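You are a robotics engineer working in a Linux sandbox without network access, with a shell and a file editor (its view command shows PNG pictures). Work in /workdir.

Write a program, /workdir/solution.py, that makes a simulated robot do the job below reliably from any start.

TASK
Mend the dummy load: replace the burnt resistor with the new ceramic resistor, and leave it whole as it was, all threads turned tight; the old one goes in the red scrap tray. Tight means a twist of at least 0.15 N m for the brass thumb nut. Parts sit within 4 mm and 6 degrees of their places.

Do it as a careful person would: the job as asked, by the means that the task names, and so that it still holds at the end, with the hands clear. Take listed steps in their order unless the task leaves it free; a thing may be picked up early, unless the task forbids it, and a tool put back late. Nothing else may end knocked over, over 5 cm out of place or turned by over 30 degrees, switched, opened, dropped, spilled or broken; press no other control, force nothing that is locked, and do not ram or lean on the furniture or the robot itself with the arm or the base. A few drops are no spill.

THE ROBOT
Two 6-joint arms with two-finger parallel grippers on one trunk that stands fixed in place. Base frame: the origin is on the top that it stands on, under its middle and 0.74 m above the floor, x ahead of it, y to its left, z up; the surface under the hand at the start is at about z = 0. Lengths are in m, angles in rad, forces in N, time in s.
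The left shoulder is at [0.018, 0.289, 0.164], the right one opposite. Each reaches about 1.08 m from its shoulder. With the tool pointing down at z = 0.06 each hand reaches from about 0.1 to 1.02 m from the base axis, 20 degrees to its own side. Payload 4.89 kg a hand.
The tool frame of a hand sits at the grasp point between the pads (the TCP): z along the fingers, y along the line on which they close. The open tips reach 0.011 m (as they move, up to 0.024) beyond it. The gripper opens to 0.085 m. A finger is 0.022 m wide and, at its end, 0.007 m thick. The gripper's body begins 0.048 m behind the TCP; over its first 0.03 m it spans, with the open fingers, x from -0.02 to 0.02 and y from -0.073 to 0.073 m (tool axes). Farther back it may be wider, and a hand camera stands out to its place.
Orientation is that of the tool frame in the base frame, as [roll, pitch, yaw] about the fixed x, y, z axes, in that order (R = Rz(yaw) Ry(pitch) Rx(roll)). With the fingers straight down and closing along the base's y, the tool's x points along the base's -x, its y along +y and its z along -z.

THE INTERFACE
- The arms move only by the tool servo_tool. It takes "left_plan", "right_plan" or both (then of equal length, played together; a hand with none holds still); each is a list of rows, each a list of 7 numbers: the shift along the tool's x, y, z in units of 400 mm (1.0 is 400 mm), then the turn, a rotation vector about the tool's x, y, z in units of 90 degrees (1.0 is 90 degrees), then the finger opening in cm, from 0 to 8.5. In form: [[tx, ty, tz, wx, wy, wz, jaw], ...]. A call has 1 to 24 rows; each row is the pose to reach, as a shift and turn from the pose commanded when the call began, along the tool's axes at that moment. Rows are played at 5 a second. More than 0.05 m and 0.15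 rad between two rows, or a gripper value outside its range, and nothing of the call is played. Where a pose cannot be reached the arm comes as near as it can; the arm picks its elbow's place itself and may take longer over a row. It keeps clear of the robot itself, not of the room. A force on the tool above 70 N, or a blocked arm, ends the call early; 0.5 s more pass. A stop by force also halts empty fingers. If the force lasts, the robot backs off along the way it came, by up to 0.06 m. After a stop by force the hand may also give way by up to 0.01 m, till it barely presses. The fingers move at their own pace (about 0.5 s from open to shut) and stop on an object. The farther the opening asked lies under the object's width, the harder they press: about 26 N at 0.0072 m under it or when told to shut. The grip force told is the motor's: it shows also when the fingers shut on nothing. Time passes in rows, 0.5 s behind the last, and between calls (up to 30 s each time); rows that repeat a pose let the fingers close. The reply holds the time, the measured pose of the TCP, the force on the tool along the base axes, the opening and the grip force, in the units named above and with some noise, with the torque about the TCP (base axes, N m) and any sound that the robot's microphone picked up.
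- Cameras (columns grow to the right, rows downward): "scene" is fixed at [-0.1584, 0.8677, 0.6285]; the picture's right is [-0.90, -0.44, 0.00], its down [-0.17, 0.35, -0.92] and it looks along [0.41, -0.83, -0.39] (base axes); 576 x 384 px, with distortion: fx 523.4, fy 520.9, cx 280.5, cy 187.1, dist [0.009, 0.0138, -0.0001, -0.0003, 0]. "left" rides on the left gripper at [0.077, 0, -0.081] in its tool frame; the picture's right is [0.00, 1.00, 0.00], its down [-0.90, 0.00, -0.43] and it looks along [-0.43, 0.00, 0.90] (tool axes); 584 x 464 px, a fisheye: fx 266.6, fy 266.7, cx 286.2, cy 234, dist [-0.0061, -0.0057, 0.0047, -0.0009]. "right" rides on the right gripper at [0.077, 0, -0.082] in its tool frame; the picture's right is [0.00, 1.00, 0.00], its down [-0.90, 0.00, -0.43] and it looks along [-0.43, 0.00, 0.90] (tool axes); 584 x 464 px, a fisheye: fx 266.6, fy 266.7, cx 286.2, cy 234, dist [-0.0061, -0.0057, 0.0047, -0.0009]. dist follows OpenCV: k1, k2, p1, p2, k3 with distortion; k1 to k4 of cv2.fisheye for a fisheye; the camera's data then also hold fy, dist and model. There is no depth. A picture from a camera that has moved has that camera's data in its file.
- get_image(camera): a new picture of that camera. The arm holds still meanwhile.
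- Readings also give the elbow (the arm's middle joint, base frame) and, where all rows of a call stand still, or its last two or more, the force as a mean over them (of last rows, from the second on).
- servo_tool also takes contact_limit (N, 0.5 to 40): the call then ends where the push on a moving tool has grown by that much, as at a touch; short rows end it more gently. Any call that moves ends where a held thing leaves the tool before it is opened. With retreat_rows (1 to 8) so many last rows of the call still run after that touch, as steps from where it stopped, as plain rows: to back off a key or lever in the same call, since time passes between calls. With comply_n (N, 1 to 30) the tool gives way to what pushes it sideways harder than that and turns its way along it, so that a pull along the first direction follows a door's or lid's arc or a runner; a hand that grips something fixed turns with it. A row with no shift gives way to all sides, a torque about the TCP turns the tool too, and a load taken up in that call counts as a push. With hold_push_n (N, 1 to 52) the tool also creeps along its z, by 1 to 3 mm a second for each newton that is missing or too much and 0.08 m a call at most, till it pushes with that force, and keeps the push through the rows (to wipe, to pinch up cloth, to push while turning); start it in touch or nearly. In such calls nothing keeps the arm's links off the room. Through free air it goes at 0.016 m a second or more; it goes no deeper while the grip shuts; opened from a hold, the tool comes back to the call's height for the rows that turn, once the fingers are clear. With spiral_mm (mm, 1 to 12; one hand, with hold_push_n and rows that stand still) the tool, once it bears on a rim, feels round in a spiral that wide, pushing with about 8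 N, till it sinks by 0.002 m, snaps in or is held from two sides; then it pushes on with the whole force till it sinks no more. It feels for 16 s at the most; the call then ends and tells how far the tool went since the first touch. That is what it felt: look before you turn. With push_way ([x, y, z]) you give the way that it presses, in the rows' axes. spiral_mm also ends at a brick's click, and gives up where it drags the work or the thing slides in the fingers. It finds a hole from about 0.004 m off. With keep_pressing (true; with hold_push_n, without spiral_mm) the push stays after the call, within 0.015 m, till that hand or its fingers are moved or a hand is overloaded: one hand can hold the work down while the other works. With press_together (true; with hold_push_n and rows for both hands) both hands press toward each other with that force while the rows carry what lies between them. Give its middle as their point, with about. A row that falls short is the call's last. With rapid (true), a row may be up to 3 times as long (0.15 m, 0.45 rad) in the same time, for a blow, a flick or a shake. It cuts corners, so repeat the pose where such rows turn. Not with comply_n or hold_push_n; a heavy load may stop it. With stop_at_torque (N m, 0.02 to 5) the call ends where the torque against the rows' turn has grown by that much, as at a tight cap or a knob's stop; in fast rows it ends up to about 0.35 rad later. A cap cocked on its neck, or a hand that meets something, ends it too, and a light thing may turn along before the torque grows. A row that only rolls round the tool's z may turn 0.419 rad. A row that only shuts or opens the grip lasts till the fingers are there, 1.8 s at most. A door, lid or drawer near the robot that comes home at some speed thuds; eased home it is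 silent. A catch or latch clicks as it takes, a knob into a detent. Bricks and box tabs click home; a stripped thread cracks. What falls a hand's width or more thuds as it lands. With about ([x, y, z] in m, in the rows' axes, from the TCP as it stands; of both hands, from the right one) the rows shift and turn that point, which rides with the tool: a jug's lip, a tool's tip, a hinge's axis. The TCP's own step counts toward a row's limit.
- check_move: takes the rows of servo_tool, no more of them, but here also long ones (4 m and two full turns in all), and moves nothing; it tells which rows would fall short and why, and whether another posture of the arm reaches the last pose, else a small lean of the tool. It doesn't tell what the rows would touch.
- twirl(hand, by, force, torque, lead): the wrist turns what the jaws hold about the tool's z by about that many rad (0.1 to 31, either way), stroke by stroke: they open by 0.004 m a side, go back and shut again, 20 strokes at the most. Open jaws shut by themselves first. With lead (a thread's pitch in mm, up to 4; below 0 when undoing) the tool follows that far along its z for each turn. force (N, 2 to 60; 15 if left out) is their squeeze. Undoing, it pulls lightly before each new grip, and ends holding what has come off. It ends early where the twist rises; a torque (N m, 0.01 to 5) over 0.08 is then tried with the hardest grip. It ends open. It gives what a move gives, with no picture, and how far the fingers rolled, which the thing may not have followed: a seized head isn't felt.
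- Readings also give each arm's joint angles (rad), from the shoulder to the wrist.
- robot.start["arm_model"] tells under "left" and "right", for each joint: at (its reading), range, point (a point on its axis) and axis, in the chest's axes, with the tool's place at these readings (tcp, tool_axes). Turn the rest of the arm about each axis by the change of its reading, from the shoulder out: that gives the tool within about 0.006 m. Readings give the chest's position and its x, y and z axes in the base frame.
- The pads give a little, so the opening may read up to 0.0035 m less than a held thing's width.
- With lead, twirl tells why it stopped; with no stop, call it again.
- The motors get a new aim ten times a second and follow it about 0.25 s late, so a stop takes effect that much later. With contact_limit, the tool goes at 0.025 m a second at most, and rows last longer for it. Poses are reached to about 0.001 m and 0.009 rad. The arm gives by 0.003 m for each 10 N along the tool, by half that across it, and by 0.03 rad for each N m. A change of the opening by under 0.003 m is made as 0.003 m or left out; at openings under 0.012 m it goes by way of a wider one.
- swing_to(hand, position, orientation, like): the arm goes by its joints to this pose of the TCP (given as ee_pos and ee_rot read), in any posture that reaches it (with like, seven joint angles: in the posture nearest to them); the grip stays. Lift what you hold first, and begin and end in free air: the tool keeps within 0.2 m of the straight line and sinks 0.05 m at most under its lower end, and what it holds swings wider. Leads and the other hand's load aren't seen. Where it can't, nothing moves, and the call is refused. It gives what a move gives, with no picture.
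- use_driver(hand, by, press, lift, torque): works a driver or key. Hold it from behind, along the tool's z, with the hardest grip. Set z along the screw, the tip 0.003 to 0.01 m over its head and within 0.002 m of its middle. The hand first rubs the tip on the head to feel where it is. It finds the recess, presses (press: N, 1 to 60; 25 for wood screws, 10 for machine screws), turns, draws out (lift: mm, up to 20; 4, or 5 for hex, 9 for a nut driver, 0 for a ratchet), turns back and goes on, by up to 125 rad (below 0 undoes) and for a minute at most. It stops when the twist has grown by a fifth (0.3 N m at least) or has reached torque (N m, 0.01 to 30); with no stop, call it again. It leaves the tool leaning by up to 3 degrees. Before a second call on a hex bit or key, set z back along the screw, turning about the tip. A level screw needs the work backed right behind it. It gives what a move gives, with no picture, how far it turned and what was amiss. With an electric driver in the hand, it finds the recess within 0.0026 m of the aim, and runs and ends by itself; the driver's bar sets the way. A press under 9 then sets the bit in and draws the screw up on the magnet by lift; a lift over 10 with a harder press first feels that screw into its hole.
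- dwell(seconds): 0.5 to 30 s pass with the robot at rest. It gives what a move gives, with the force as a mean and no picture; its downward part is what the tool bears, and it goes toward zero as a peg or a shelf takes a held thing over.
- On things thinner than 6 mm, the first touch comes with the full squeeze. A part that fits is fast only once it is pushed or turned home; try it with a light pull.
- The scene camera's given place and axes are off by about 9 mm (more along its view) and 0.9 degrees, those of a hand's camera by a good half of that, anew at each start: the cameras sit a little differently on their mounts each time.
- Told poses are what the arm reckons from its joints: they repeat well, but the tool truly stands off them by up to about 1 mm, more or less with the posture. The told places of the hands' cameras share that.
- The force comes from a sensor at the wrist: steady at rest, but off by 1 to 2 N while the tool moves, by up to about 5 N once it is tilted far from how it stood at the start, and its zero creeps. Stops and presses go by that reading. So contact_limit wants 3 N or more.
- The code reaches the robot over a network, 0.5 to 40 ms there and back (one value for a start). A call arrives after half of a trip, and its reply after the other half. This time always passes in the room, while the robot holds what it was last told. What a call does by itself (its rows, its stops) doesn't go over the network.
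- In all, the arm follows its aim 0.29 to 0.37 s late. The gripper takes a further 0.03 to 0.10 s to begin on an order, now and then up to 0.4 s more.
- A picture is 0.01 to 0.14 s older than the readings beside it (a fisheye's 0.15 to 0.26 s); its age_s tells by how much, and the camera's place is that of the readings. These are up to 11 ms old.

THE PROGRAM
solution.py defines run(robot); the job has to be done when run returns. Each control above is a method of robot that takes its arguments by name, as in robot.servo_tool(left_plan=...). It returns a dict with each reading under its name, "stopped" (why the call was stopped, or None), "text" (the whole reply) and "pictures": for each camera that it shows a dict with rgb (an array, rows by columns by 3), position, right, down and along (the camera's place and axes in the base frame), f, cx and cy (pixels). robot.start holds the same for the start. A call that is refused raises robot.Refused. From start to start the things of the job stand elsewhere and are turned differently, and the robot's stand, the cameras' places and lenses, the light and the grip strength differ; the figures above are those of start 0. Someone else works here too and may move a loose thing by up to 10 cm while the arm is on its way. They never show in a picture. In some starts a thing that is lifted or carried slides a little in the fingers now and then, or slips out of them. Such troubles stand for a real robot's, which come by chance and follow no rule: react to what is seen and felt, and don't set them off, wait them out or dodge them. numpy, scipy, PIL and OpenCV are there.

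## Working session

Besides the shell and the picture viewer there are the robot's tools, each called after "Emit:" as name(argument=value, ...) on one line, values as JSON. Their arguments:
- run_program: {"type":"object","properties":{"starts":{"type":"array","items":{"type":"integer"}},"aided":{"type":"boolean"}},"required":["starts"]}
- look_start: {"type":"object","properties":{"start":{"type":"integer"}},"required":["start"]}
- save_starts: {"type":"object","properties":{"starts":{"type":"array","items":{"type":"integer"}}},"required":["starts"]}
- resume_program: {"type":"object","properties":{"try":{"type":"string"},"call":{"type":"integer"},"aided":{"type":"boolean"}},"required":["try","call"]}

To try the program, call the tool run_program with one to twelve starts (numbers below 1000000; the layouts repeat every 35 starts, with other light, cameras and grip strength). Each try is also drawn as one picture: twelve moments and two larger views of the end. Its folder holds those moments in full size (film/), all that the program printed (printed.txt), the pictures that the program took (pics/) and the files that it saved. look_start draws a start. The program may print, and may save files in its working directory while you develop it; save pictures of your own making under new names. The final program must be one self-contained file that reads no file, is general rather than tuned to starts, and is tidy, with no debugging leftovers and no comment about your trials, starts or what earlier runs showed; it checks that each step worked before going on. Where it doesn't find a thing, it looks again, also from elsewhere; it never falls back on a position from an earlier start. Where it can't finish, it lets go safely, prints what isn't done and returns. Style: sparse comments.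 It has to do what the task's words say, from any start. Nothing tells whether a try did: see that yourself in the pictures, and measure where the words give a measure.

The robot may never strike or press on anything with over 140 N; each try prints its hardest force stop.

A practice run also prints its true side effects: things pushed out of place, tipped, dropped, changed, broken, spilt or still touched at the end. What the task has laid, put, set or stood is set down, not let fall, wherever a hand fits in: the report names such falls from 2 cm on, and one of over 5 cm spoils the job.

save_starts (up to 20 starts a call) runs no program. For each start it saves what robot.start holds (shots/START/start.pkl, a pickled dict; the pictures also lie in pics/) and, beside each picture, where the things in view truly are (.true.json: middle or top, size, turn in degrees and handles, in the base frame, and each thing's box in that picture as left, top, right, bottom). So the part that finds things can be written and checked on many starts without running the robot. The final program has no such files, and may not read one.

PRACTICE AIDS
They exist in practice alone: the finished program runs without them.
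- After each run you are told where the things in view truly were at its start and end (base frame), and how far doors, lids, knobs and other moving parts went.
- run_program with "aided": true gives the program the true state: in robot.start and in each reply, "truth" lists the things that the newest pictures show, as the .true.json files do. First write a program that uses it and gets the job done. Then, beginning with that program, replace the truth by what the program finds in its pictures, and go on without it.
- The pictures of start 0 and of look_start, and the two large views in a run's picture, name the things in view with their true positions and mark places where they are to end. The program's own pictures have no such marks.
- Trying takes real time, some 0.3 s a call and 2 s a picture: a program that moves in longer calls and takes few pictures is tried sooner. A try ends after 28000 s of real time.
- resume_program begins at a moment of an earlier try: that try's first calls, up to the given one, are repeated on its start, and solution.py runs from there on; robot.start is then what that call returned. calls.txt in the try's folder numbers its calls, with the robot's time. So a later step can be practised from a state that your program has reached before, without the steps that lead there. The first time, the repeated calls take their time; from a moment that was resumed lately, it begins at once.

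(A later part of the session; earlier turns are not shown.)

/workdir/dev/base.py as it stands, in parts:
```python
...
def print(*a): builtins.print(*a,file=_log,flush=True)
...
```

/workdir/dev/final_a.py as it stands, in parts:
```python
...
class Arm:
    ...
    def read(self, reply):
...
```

Emit:
run_program(starts=[2000,2001,2002,2003,2004,2005,2006,2007,2008,2009,2010,2011])

```text
start 2000: the program ran to its end; ended at 931 s after 657 calls; force stops 0; side effects: none; picture: runs/048_start2000/film.png
truly, at the start (base frame, m): ceramic resistor middle [0.383, -0.025, 0.019], turned 76.0 degrees; grey vented hood middle [0.28, 0.08, 0.057], turned -90.0 degrees; brass thumb nut middle [0.28, 0.144, 0.079], turned -90.0 degrees; brass thumb nut middle [0.28, 0.016, 0.079], turned -90.0 degrees; red scrap tray top [0.205, -0.135, 0.014], turned -90.0 degrees; dummy load leaflet middle [0.54, 0.121, 0.133], turned -87.0 degrees; finned heat sink middle [0.28, 0.071, 0.049], turned -90.0 degrees; green job board middle [0.27, 0.08, 0.012], turned -90.0 degrees
truly, at the end (base frame, m): ceramic resistor middle [0.28, 0.042, 0.051], turned -90.0 degrees; grey vented hood middle [0.28, 0.08, 0.057], turned -90.0 degrees; brass thumb nut middle [0.279, 0.144, 0.079], turned -114.0 degrees; brass thumb nut middle [0.279, 0.016, 0.079], turned -97.0 degrees; burnt resistor middle [0.206, -0.136, 0.023], turned -180.0 degrees; red scrap tray top [0.205, -0.135, 0.014], turned -90.0 degrees; finned heat sink middle [0.279, 0.071, 0.049], turned -90.0 degrees; green job board middle [0.27, 0.08, 0.012], turned -90.0 degrees; dummy load leaflet middle [0.54, 0.121, 0.133], turned -87.0 degrees; red scrap tray middle [0.205, -0.135,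 0.022], turned -90.0 degrees
The dummy load is mended.

start 2001: the program ran to its end; ended at 960 s after 708 calls; force stops 0; side effects: none; picture: runs/048_start2001/film.png
truly, at the start (base frame, m): ceramic resistor middle [0.365, 0.253, 0.019], turned 133.0 degrees; grey vented hood middle [0.33, 0.13, 0.057], turned -90.0 degrees; brass thumb nut middle [0.33, 0.194, 0.079], turned -90.0 degrees; brass thumb nut middle [0.33, 0.066, 0.079], turned -90.0 degrees; red scrap tray top [0.255, -0.085, 0.014], turned -90.0 degrees; dummy load leaflet middle [0.582, 0.099, 0.133], turned -91.0 degrees; finned heat sink middle [0.33, 0.121, 0.049], turned -90.0 degrees; duster middle [0.302, 0.601, 0.018], its own corners [[0.232, 0.576, 0.001], [0.18, 0.628, 0.007], [0.45, 0.606, 0.001], [0.328, 0.486, 0.001]], 28% lying open; red scrap tray middle [0.255, -0.085, 0.022], turned -90.0 degrees; green job board middle [0.32, 0.13, 0.012], turned -90.0 degrees
truly, at the end (base frame, m): ceramic resistor middle [0.329, 0.093, 0.051], turned -90.0 degrees; grey vented hood middle [0.328, 0.13, 0.057], turned -90.0 degrees; brass thumb nut middle [0.329, 0.194, 0.079], turned -109.0 degrees; brass thumb nut middle [0.329, 0.066, 0.079], turned -94.0 degrees; burnt resistor middle [0.255, -0.085, 0.023], turned -180.0 degrees; red scrap tray top [0.255, -0.085, 0.014], turned -90.0 degrees; finned heat sink middle [0.329, 0.121, 0.049], turned -90.0 degrees; green job board middle [0.32, 0.13, 0.012], turned -90.0 degrees; dummy load leaflet middle [0.582, 0.099, 0.133], turned -91.0 degrees; red scrap tray middle [0.255, -0.085, 0.022], turned -90.0 degrees
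The dummy load is mended.

start 2002: the program ran to its end; ended at 867 s after 651 calls; force stops 0; side effects: none; picture: runs/048_start2002/film.png
truly, at the start (base frame, m): ceramic resistor middle [0.426, -0.1, 0.019], turned -155.0 degrees; grey vented hood middle [0.33, 0.03, 0.057], turned -90.0 degrees; brass thumb nut middle [0.33, 0.094, 0.079], turned -90.0 degrees; brass thumb nut middle [0.33, -0.034, 0.079], turned -90.0 degrees; red scrap tray top [0.255, -0.185, 0.014], turned -90.0 degrees; dummy load leaflet middle [0.589, 0.073, 0.133], turned -92.0 degrees; finned heat sink middle [0.329, 0.021, 0.049], turned -90.0 degrees; green job board middle [0.32, 0.03, 0.012], turned -90.0 degrees
truly, at the end (base frame, m): ceramic resistor middle [0.33, -0.008, 0.051], turned -90.0 degrees; grey vented hood middle [0.33, 0.03, 0.057], turned -90.0 degrees; brass thumb nut middle [0.33, 0.094, 0.079], turned -113.0 degrees; brass thumb nut middle [0.33, -0.034, 0.079], turned -103.0 degrees; burnt resistor middle [0.256, -0.185, 0.023], turned -180.0 degrees; red scrap tray top [0.256, -0.185, 0.014], turned -90.0 degrees; finned heat sink middle [0.329, 0.021, 0.049], turned -90.0 degrees; green job board middle [0.321, 0.03, 0.012], turned -90.0 degrees; dummy load leaflet middle [0.589, 0.073, 0.133], turned -92.0 degrees; red scrap tray middle [0.256, -0.185, 0.022], turned -90.0 degrees
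The dummy load is mended.

start 2003: the program ran to its end; ended at 893 s after 623 calls; force stops 0; side effects: none; picture: runs/048_start2003/film.png
truly, at the start (base frame, m): ceramic resistor middle [0.42, 0.148, 0.019], turned -95.0 degrees; grey vented hood middle [0.33, 0.13, 0.057], turned -90.0 degrees; brass thumb nut middle [0.33, 0.194, 0.079], turned -90.0 degrees; brass thumb nut middle [0.33, 0.066, 0.079], turned -90.0 degrees; red scrap tray top [0.255, -0.085, 0.014], turned -90.0 degrees; dummy load leaflet middle [0.586, 0.115, 0.133], turned -88.0 degrees; duster middle [0.302, 0.601, 0.018], its own corners [[0.232, 0.576, 0.001], [0.18, 0.628, 0.007], [0.45, 0.606, 0.001], [0.328, 0.486, 0.001]], 28% lying open; red scrap tray middle [0.255, -0.085, 0.022], turned -90.0 degrees; finned heat sink middle [0.33, 0.121, 0.049], turned -90.0 degrees
truly, at the end (base frame, m): ceramic resistor middle [0.328, 0.092, 0.051], turned -91.0 degrees; grey vented hood middle [0.329, 0.13, 0.057], turned -90.0 degrees; brass thumb nut middle [0.329, 0.193, 0.079], turned -104.0 degrees; brass thumb nut middle [0.328, 0.065, 0.079], turned -94.0 degrees; burnt resistor middle [0.256, -0.085, 0.023], turned -180.0 degrees; red scrap tray top [0.255, -0.085, 0.014], turned -90.0 degrees; finned heat sink middle [0.328, 0.12, 0.049], turned -91.0 degrees; green job board middle [0.32, 0.13, 0.012], turned -90.0 degrees; dummy load leaflet middle [0.586, 0.115, 0.133], turned -88.0 degrees; red scrap tray middle [0.255, -0.085, 0.022], turned -90.0 degrees
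The dummy load is mended.

start 2004: the program ran to its end; ended at 895 s after 657 calls; force stops 0; side effects: none; picture: runs/048_start2004/film.png
truly, at the start (base frame, m): ceramic resistor middle [0.372, -0.035, 0.019], turned 97.0 degrees; grey vented hood middle [0.33, 0.18, 0.057], turned -90.0 degrees; brass thumb nut middle [0.33, 0.244, 0.079], turned -90.0 degrees; brass thumb nut middle [0.33, 0.116, 0.079], turned -90.0 degrees; red scrap tray top [0.255, -0.035, 0.014], turned -90.0 degrees; dummy load leaflet middle [0.596, 0.147, 0.133], turned -90.0 degrees; red scrap tray middle [0.255, -0.035, 0.022], turned -90.0 degrees; duster middle [0.302, 0.651, 0.018], its own corners [[0.232, 0.626, 0.001], [0.18, 0.678, 0.007], [0.45, 0.657, 0.001], [0.328, 0.536, 0.001]], 28% lying open; finned heat sink middle [0.329, 0.171, 0.049], turned -90.0 degrees
truly, at the end (base frame, m): ceramic resistor middle [0.33, 0.141, 0.051], turned -91.0 degrees; grey vented hood middle [0.331, 0.179, 0.057], turned -90.0 degrees; brass thumb nut middle [0.331, 0.243, 0.079], turned -107.0 degrees; brass thumb nut middle [0.329, 0.115, 0.079], turned -101.0 degrees; burnt resistor middle [0.256, -0.035, 0.023], turned -179.0 degrees; red scrap tray top [0.255, -0.035, 0.014], turned -90.0 degrees; finned heat sink middle [0.329, 0.17, 0.049], turned -90.0 degrees; green job board middle [0.32, 0.18, 0.012], turned -90.0 degrees; dummy load leaflet middle [0.596, 0.147, 0.133], turned -90.0 degrees; red scrap tray middle [0.255, -0.035, 0.022], turned -90.0 degrees
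The dummy load is mended.

start 2005: the program ran to its end; ended at 874 s after 629 calls; force stops 0; side effects: none; picture: runs/048_start2005/film.png
truly, at the start (base frame, m): ceramic resistor middle [0.398, -0.048, 0.019], turned -43.0 degrees; grey vented hood middle [0.38, 0.13, 0.057], turned -90.0 degrees; brass thumb nut middle [0.38, 0.194, 0.079], turned -90.0 degrees; brass thumb nut middle [0.38, 0.066, 0.079], turned -90.0 degrees; red scrap tray top [0.305, -0.085, 0.014], turned -90.0 degrees; dummy load leaflet middle [0.633, 0.209, 0.133], turned -88.0 degrees; red scrap tray middle [0.305, -0.085, 0.022], turned -90.0 degrees; finned heat sink middle [0.379, 0.121, 0.049], turned -90.0 degrees; duster middle [0.352, 0.601, 0.018], its own corners [[0.282, 0.576, 0.001], [0.23, 0.628, 0.007], [0.5, 0.607, 0.001], [0.378, 0.486, 0.001]], 28% lying open; green job board middle [0.37, 0.13, 0.012], turned -90.0 degrees
truly, at the end (base frame, m): ceramic resistor middle [0.378, 0.092, 0.051], turned -91.0 degrees; grey vented hood middle [0.379, 0.13, 0.057], turned -91.0 degrees; brass thumb nut middle [0.38, 0.194, 0.079], turned -112.0 degrees; brass thumb nut middle [0.377, 0.066, 0.079], turned -93.0 degrees; burnt resistor middle [0.306, -0.086, 0.023], turned -180.0 degrees; red scrap tray top [0.306, -0.085, 0.014], turned -90.0 degrees; finned heat sink middle [0.378, 0.121, 0.049], turned -91.0 degrees; green job board middle [0.371, 0.13, 0.012], turned -90.0 degrees; dummy load leaflet middle [0.633, 0.209, 0.133], turned -88.0 degrees; red scrap tray middle [0.306, -0.085, 0.022], turned -90.0 degrees
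The dummy load is mended.

start 2006: the program ran to its end; ended at 904 s after 673 calls; force stops 0; side effects: none; picture: runs/048_start2006/film.png
truly, at the start (base frame, m): ceramic resistor middle [0.483, -0.036, 0.019], turned 115.0 degrees; grey vented hood middle [0.38, 0.13, 0.057], turned -90.0 degrees; brass thumb nut middle [0.38, 0.194, 0.079], turned -90.0 degrees; brass thumb nut middle [0.38, 0.066, 0.079], turned -90.0 degrees; red scrap tray top [0.305, -0.085, 0.014], turned -90.0 degrees; dummy load leaflet middle [0.643, 0.166, 0.133], turned -90.0 degrees; red scrap tray middle [0.305, -0.085, 0.022], turned -90.0 degrees; duster middle [0.352, 0.601, 0.018], its own corners [[0.282, 0.576, 0.001], [0.23, 0.628, 0.007], [0.5, 0.607, 0.001], [0.378, 0.486, 0.001]], 28% lying open; finned heat sink middle [0.379, 0.121, 0.049], turned -90.0 degrees; green job board middle [0.37, 0.13, 0.012], turned -90.0 degrees
truly, at the end (base frame, m): ceramic resistor middle [0.38, 0.092, 0.051], turned -90.0 degrees; grey vented hood middle [0.38, 0.13, 0.057], turned -89.0 degrees; brass thumb nut middle [0.379, 0.194, 0.079], turned -104.0 degrees; brass thumb nut middle [0.38, 0.066, 0.079], turned -112.0 degrees; burnt resistor middle [0.306, -0.085, 0.023], turned -180.0 degrees; red scrap tray top [0.306, -0.085, 0.014], turned -90.0 degrees; finned heat sink middle [0.379, 0.121, 0.049], turned -90.0 degrees; green job board middle [0.371, 0.13, 0.012], turned -90.0 degrees; dummy load leaflet middle [0.643, 0.166, 0.133], turned -90.0 degrees; red scrap tray middle [0.306, -0.085, 0.022], turned -90.0 degrees
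The dummy load is mended.

start 2007: the program ran to its end; ended at 893 s after 634 calls; force stops 0; side effects: none; picture: runs/048_start2007/film.png
truly, at the start (base frame, m): ceramic resistor middle [0.445, -0.018, 0.019], turned 8.0 degrees; grey vented hood middle [0.33, 0.08, 0.057], turned -90.0 degrees; brass thumb nut middle [0.33, 0.144, 0.079], turned -90.0 degrees; brass thumb nut middle [0.33, 0.016, 0.079], turned -90.0 degrees; red scrap tray top [0.255, -0.135, 0.014], turned -90.0 degrees; dummy load leaflet middle [0.586, 0.109, 0.133], turned -93.0 degrees; red scrap tray middle [0.255, -0.135, 0.022], turned -90.0 degrees; finned heat sink middle [0.33, 0.071, 0.049], turned -90.0 degrees; green job board middle [0.32, 0.08, 0.012], turned -90.0 degrees
truly, at the end (base frame, m): ceramic resistor middle [0.327, 0.041, 0.051], turned -91.0 degrees; grey vented hood middle [0.328, 0.079, 0.057], turned -91.0 degrees; brass thumb nut middle [0.33, 0.143, 0.079], turned -103.0 degrees; brass thumb nut middle [0.327, 0.015, 0.079], turned -96.0 degrees; burnt resistor middle [0.255, -0.135, 0.023], turned -180.0 degrees; red scrap tray top [0.255, -0.135, 0.014], turned -90.0 degrees; finned heat sink middle [0.328, 0.07, 0.049], turned -91.0 degrees; green job board middle [0.32, 0.08, 0.012], turned -90.0 degrees; dummy load leaflet middle [0.586, 0.109, 0.133], turned -93.0 degrees; red scrap tray middle [0.255, -0.135, 0.022], turned -90.0 degrees
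The dummy load is mended.

start 2008: the program ran to its end; ended at 882 s after 629 calls; force stops 0; side effects: none; picture: runs/048_start2008/film.png
truly, at the start (base frame, m): ceramic resistor middle [0.384, -0.103, 0.019], turned 131.0 degrees; grey vented hood middle [0.28, 0.08, 0.057], turned -90.0 degrees; brass thumb nut middle [0.28, 0.144, 0.079], turned -90.0 degrees; brass thumb nut middle [0.28, 0.016, 0.079], turned -90.0 degrees; red scrap tray top [0.205, -0.135, 0.014], turned -90.0 degrees; dummy load leaflet middle [0.533, 0.091, 0.133], turned -92.0 degrees; finned heat sink middle [0.28, 0.071, 0.049], turned -90.0 degrees; red scrap tray middle [0.205, -0.135, 0.022], turned -90.0 degrees; green job board middle [0.27, 0.08, 0.012], turned -90.0 degrees
truly, at the end (base frame, m): ceramic resistor middle [0.278, 0.043, 0.051], turned -90.0 degrees; grey vented hood middle [0.279, 0.081, 0.057], turned -91.0 degrees; brass thumb nut middle [0.279, 0.144, 0.079], turned -115.0 degrees; brass thumb nut middle [0.278, 0.016, 0.079], turned -92.0 degrees; burnt resistor middle [0.205, -0.134, 0.023], turned 180.0 degrees; red scrap tray top [0.205, -0.135, 0.014], turned -90.0 degrees; finned heat sink middle [0.278, 0.071, 0.049], turned -90.0 degrees; green job board middle [0.27, 0.08, 0.012], turned -90.0 degrees; dummy load leaflet middle [0.533, 0.091, 0.133], turned -92.0 degrees; red scrap tray middle [0.205, -0.135, 0.022], turned -90.0 degrees
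The dummy load is mended.

start 2009: the program ran to its end; ended at 1038 s after 780 calls; force stops 0; side effects: none; picture: runs/048_start2009/film.png
truly, at the start (base frame, m): ceramic resistor middle [0.414, 0.134, 0.019], turned 68.0 degrees; grey vented hood middle [0.33, 0.08, 0.057], turned -90.0 degrees; brass thumb nut middle [0.33, 0.144, 0.079], turned -90.0 degrees; brass thumb nut middle [0.33, 0.016, 0.079], turned -90.0 degrees; red scrap tray top [0.255, -0.135, 0.014], turned -90.0 degrees; dummy load leaflet middle [0.581, -0.001, 0.133], turned -92.0 degrees; finned heat sink middle [0.33, 0.071, 0.049], turned -90.0 degrees; red scrap tray middle [0.255, -0.135, 0.022], turned -90.0 degrees; green job board middle [0.32, 0.08, 0.012], turned -90.0 degrees
truly, at the end (base frame, m): ceramic resistor middle [0.33, 0.042, 0.051], turned -91.0 degrees; grey vented hood middle [0.33, 0.079, 0.057], turned -91.0 degrees; brass thumb nut middle [0.331, 0.144, 0.079], turned -97.0 degrees; brass thumb nut middle [0.329, 0.016, 0.079], turned -119.0 degrees; burnt resistor middle [0.256, -0.135, 0.023], turned -180.0 degrees; red scrap tray top [0.256, -0.135, 0.014], turned -90.0 degrees; finned heat sink middle [0.329, 0.071, 0.049], turned -91.0 degrees; green job board middle [0.321, 0.08, 0.012], turned -90.0 degrees; dummy load leaflet middle [0.581, -0.001, 0.133], turned -92.0 degrees; red scrap tray middle [0.256, -0.135, 0.022], turned -90.0 degrees
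The dummy load is mended.

start 2010: the program ran to its end; ended at 897 s after 648 calls; force stops 0; side effects: none; picture: runs/048_start2010/film.png
truly, at the start (base frame, m): ceramic resistor middle [0.421, -0.019, 0.019], turned -133.0 degrees; grey vented hood middle [0.33, 0.03, 0.057], turned -90.0 degrees; brass thumb nut middle [0.33, 0.094, 0.079], turned -90.0 degrees; brass thumb nut middle [0.33, -0.034, 0.079], turned -90.0 degrees; red scrap tray top [0.255, -0.185, 0.014], turned -90.0 degrees; dummy load leaflet middle [0.586, 0.009, 0.133], turned -93.0 degrees; finned heat sink middle [0.33, 0.021, 0.049], turned -90.0 degrees; green job board middle [0.32, 0.03, 0.012], turned -90.0 degrees; duster middle [0.302, 0.501, 0.018], its own corners [[0.232, 0.476, 0.001], [0.18, 0.528, 0.007], [0.45, 0.506, 0.001], [0.328, 0.386, 0.001]], 28% lying open; red scrap tray middle [0.255, -0.185, 0.022], turned -90.0 degrees
truly, at the end (base frame, m): ceramic resistor middle [0.329, -0.008, 0.051], turned -90.0 degrees; grey vented hood middle [0.33, 0.03, 0.057], turned -90.0 degrees; brass thumb nut middle [0.33, 0.094, 0.079], turned -101.0 degrees; brass thumb nut middle [0.33, -0.034, 0.079], turned -89.0 degrees; burnt resistor middle [0.256, -0.185, 0.023], turned -179.0 degrees; red scrap tray top [0.255, -0.185, 0.014], turned -90.0 degrees; finned heat sink middle [0.329, 0.021, 0.049], turned -90.0 degrees; green job board middle [0.32, 0.03, 0.012], turned -90.0 degrees; dummy load leaflet middle [0.586, 0.009, 0.133], turned -93.0 degrees; red scrap tray middle [0.255, -0.185, 0.022], turned -90.0 degrees
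The dummy load is mended.

start 2011: the program ran to its end; ended at 1000 s after 732 calls; force stops 0; side effects: none; picture: runs/048_start2011/film.png
truly, at the start (base frame, m): ceramic resistor middle [0.405, -0.015, 0.019], turned 72.0 degrees; grey vented hood middle [0.28, 0.08, 0.057], turned -90.0 degrees; brass thumb nut middle [0.28, 0.144, 0.079], turned -90.0 degrees; brass thumb nut middle [0.28, 0.016, 0.079], turned -90.0 degrees; red scrap tray top [0.205, -0.135, 0.014], turned -90.0 degrees; dummy load leaflet middle [0.535, 0.08, 0.133], turned -90.0 degrees; finned heat sink middle [0.28, 0.071, 0.049], turned -90.0 degrees
truly, at the end (base frame, m): ceramic resistor middle [0.279, 0.041, 0.051], turned -90.0 degrees; grey vented hood middle [0.28, 0.079, 0.057], turned -90.0 degrees; brass thumb nut middle [0.28, 0.143, 0.079], turned -114.0 degrees; brass thumb nut middle [0.279, 0.015, 0.079], turned -109.0 degrees; burnt resistor middle [0.206, -0.136, 0.023], turned -180.0 degrees; red scrap tray top [0.205, -0.135, 0.014], turned -90.0 degrees; finned heat sink middle [0.279, 0.07, 0.049], turned -90.0 degrees; green job board middle [0.27, 0.08, 0.012], turned -90.0 degrees; dummy load leaflet middle [0.535, 0.08, 0.133], turned -90.0 degrees; red scrap tray middle [0.205, -0.135, 0.022], turned -90.0 degrees
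Setback: the fingers met something at the clamp bar.
The dummy load is mended.
```

```bash
cd /workdir && cmp solution.py dev/final_a.py && echo same && wc -l solution.py && python -c "import ast;ast.parse(open('solution.py').read());print('ok')" && grep -n "open(\|truth\|pickle\|imwrite\|dbg\|np.load\|start [0-9]" solution.py; grep -n "#" solution.py | head -80; ls runs | tail -14; cat runs/048_start2011/printed.txt
```

```text
same
1516 solution.py
ok
13:FLIP = np.array([-1.0, 1.0, -1.0])      # tool axes to hand axes: z up, the camera on the -x side
19:BOARD_TINT = np.array([-0.37, -0.16])   # log(R/G), log(B/G)
44:# A way to hold a part: the hand's pose in the part's axes, the width held, and the part's pose when it is put down.
126:# An edge sample is a row of six vectors: point, tangent, way out, two face normals, colour weights.
179:        self.free = free        # the axes on which one picture tells its place in the fingers
183:        self.seat = seat        # the height of its top in the load
184:        self.entry = entry      # how far over the seat the studs or the pocket begin to guide it
185:        self.grip = grip        # the height of the grasp point over its top
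186:        self.home = home        # where it is best put by, in the load's axes
245:# The load's origin lies on the board under its middle, with x through the studs.
265:        self.lever = None       # from the grasp point to the camera, in the camera's axes
491:        if part is RESISTOR:    # its sides look white only where light falls on them
749:        self.load = self.bench = None       # the load's pose now, and as first seen
752:        self.lying = {}                     # the last known poses of loose things
754:        self.held = self.inside = None      # the part in the fingers and its pose there
755:        self.carrying = None                # how it is held, once it has been lifted
757:        self.last_shift = np.zeros(2)       # how far off its measured place the last part went in
758:        self.hood_play = np.eye(4)          # how far the hood sits off the middle of its place
761:    # What is known of the bench
814:    # Moving and looking
886:    # Finding things
1042:    # Taking and putting
1103:        self.inside[Y, 3] = 0.0     # the fingers centre it better than the camera can tell
1195:    # Parts that lie badly
1291:    # Threads
1380:    # The steps
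047_start52
047_start7
048_start2000
048_start2001
048_start2002
048_start2003
048_start2004
048_start2005
048_start2006
048_start2007
048_start2008
048_start2009
048_start2010
048_start2011
Setback: the fingers met something at the clamp bar.
The dummy load is mended.
```

View /workdir/runs/048_start2011/film.png

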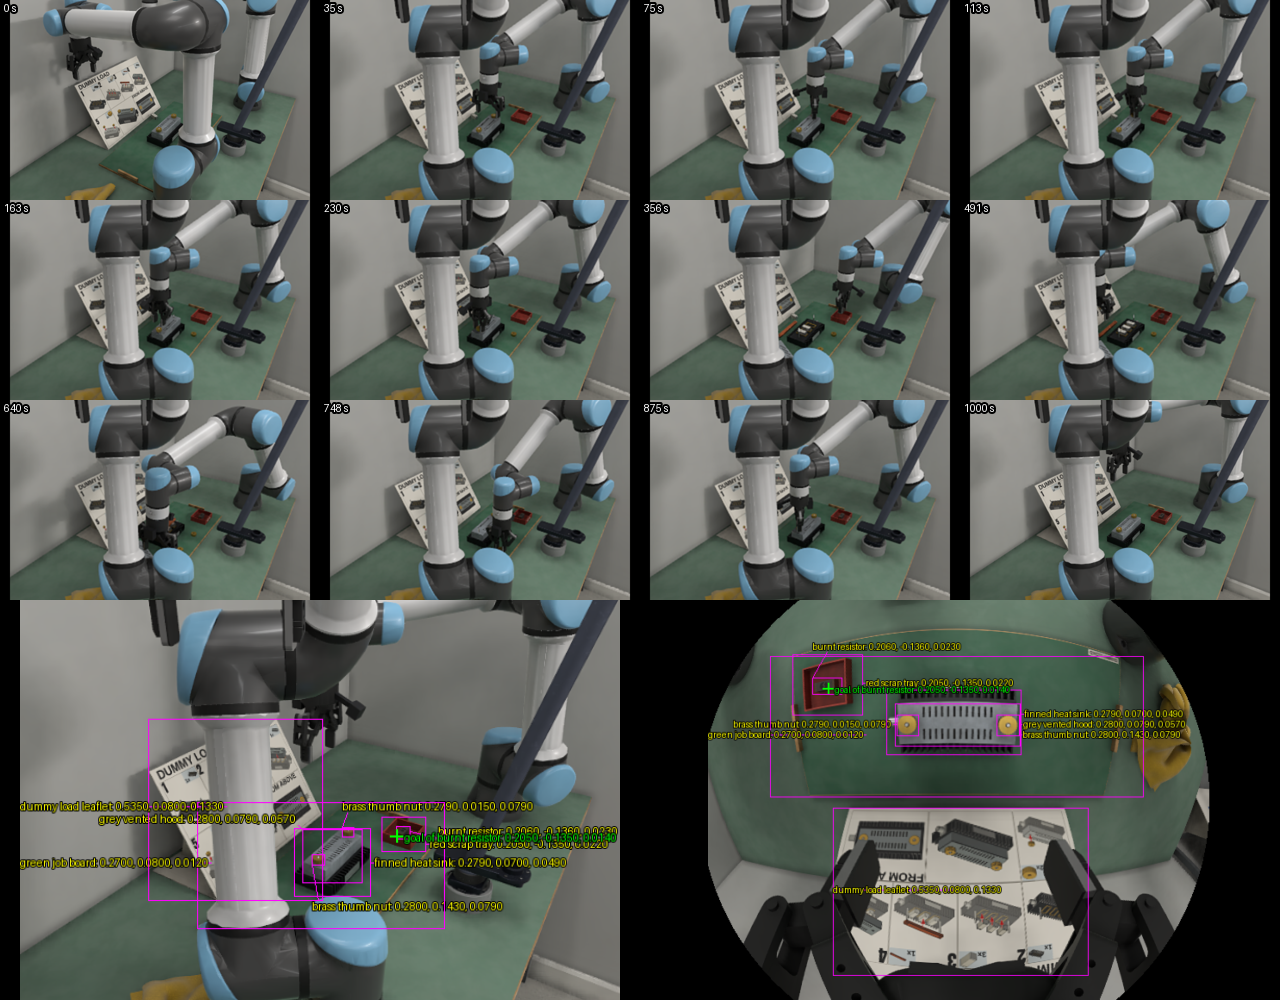

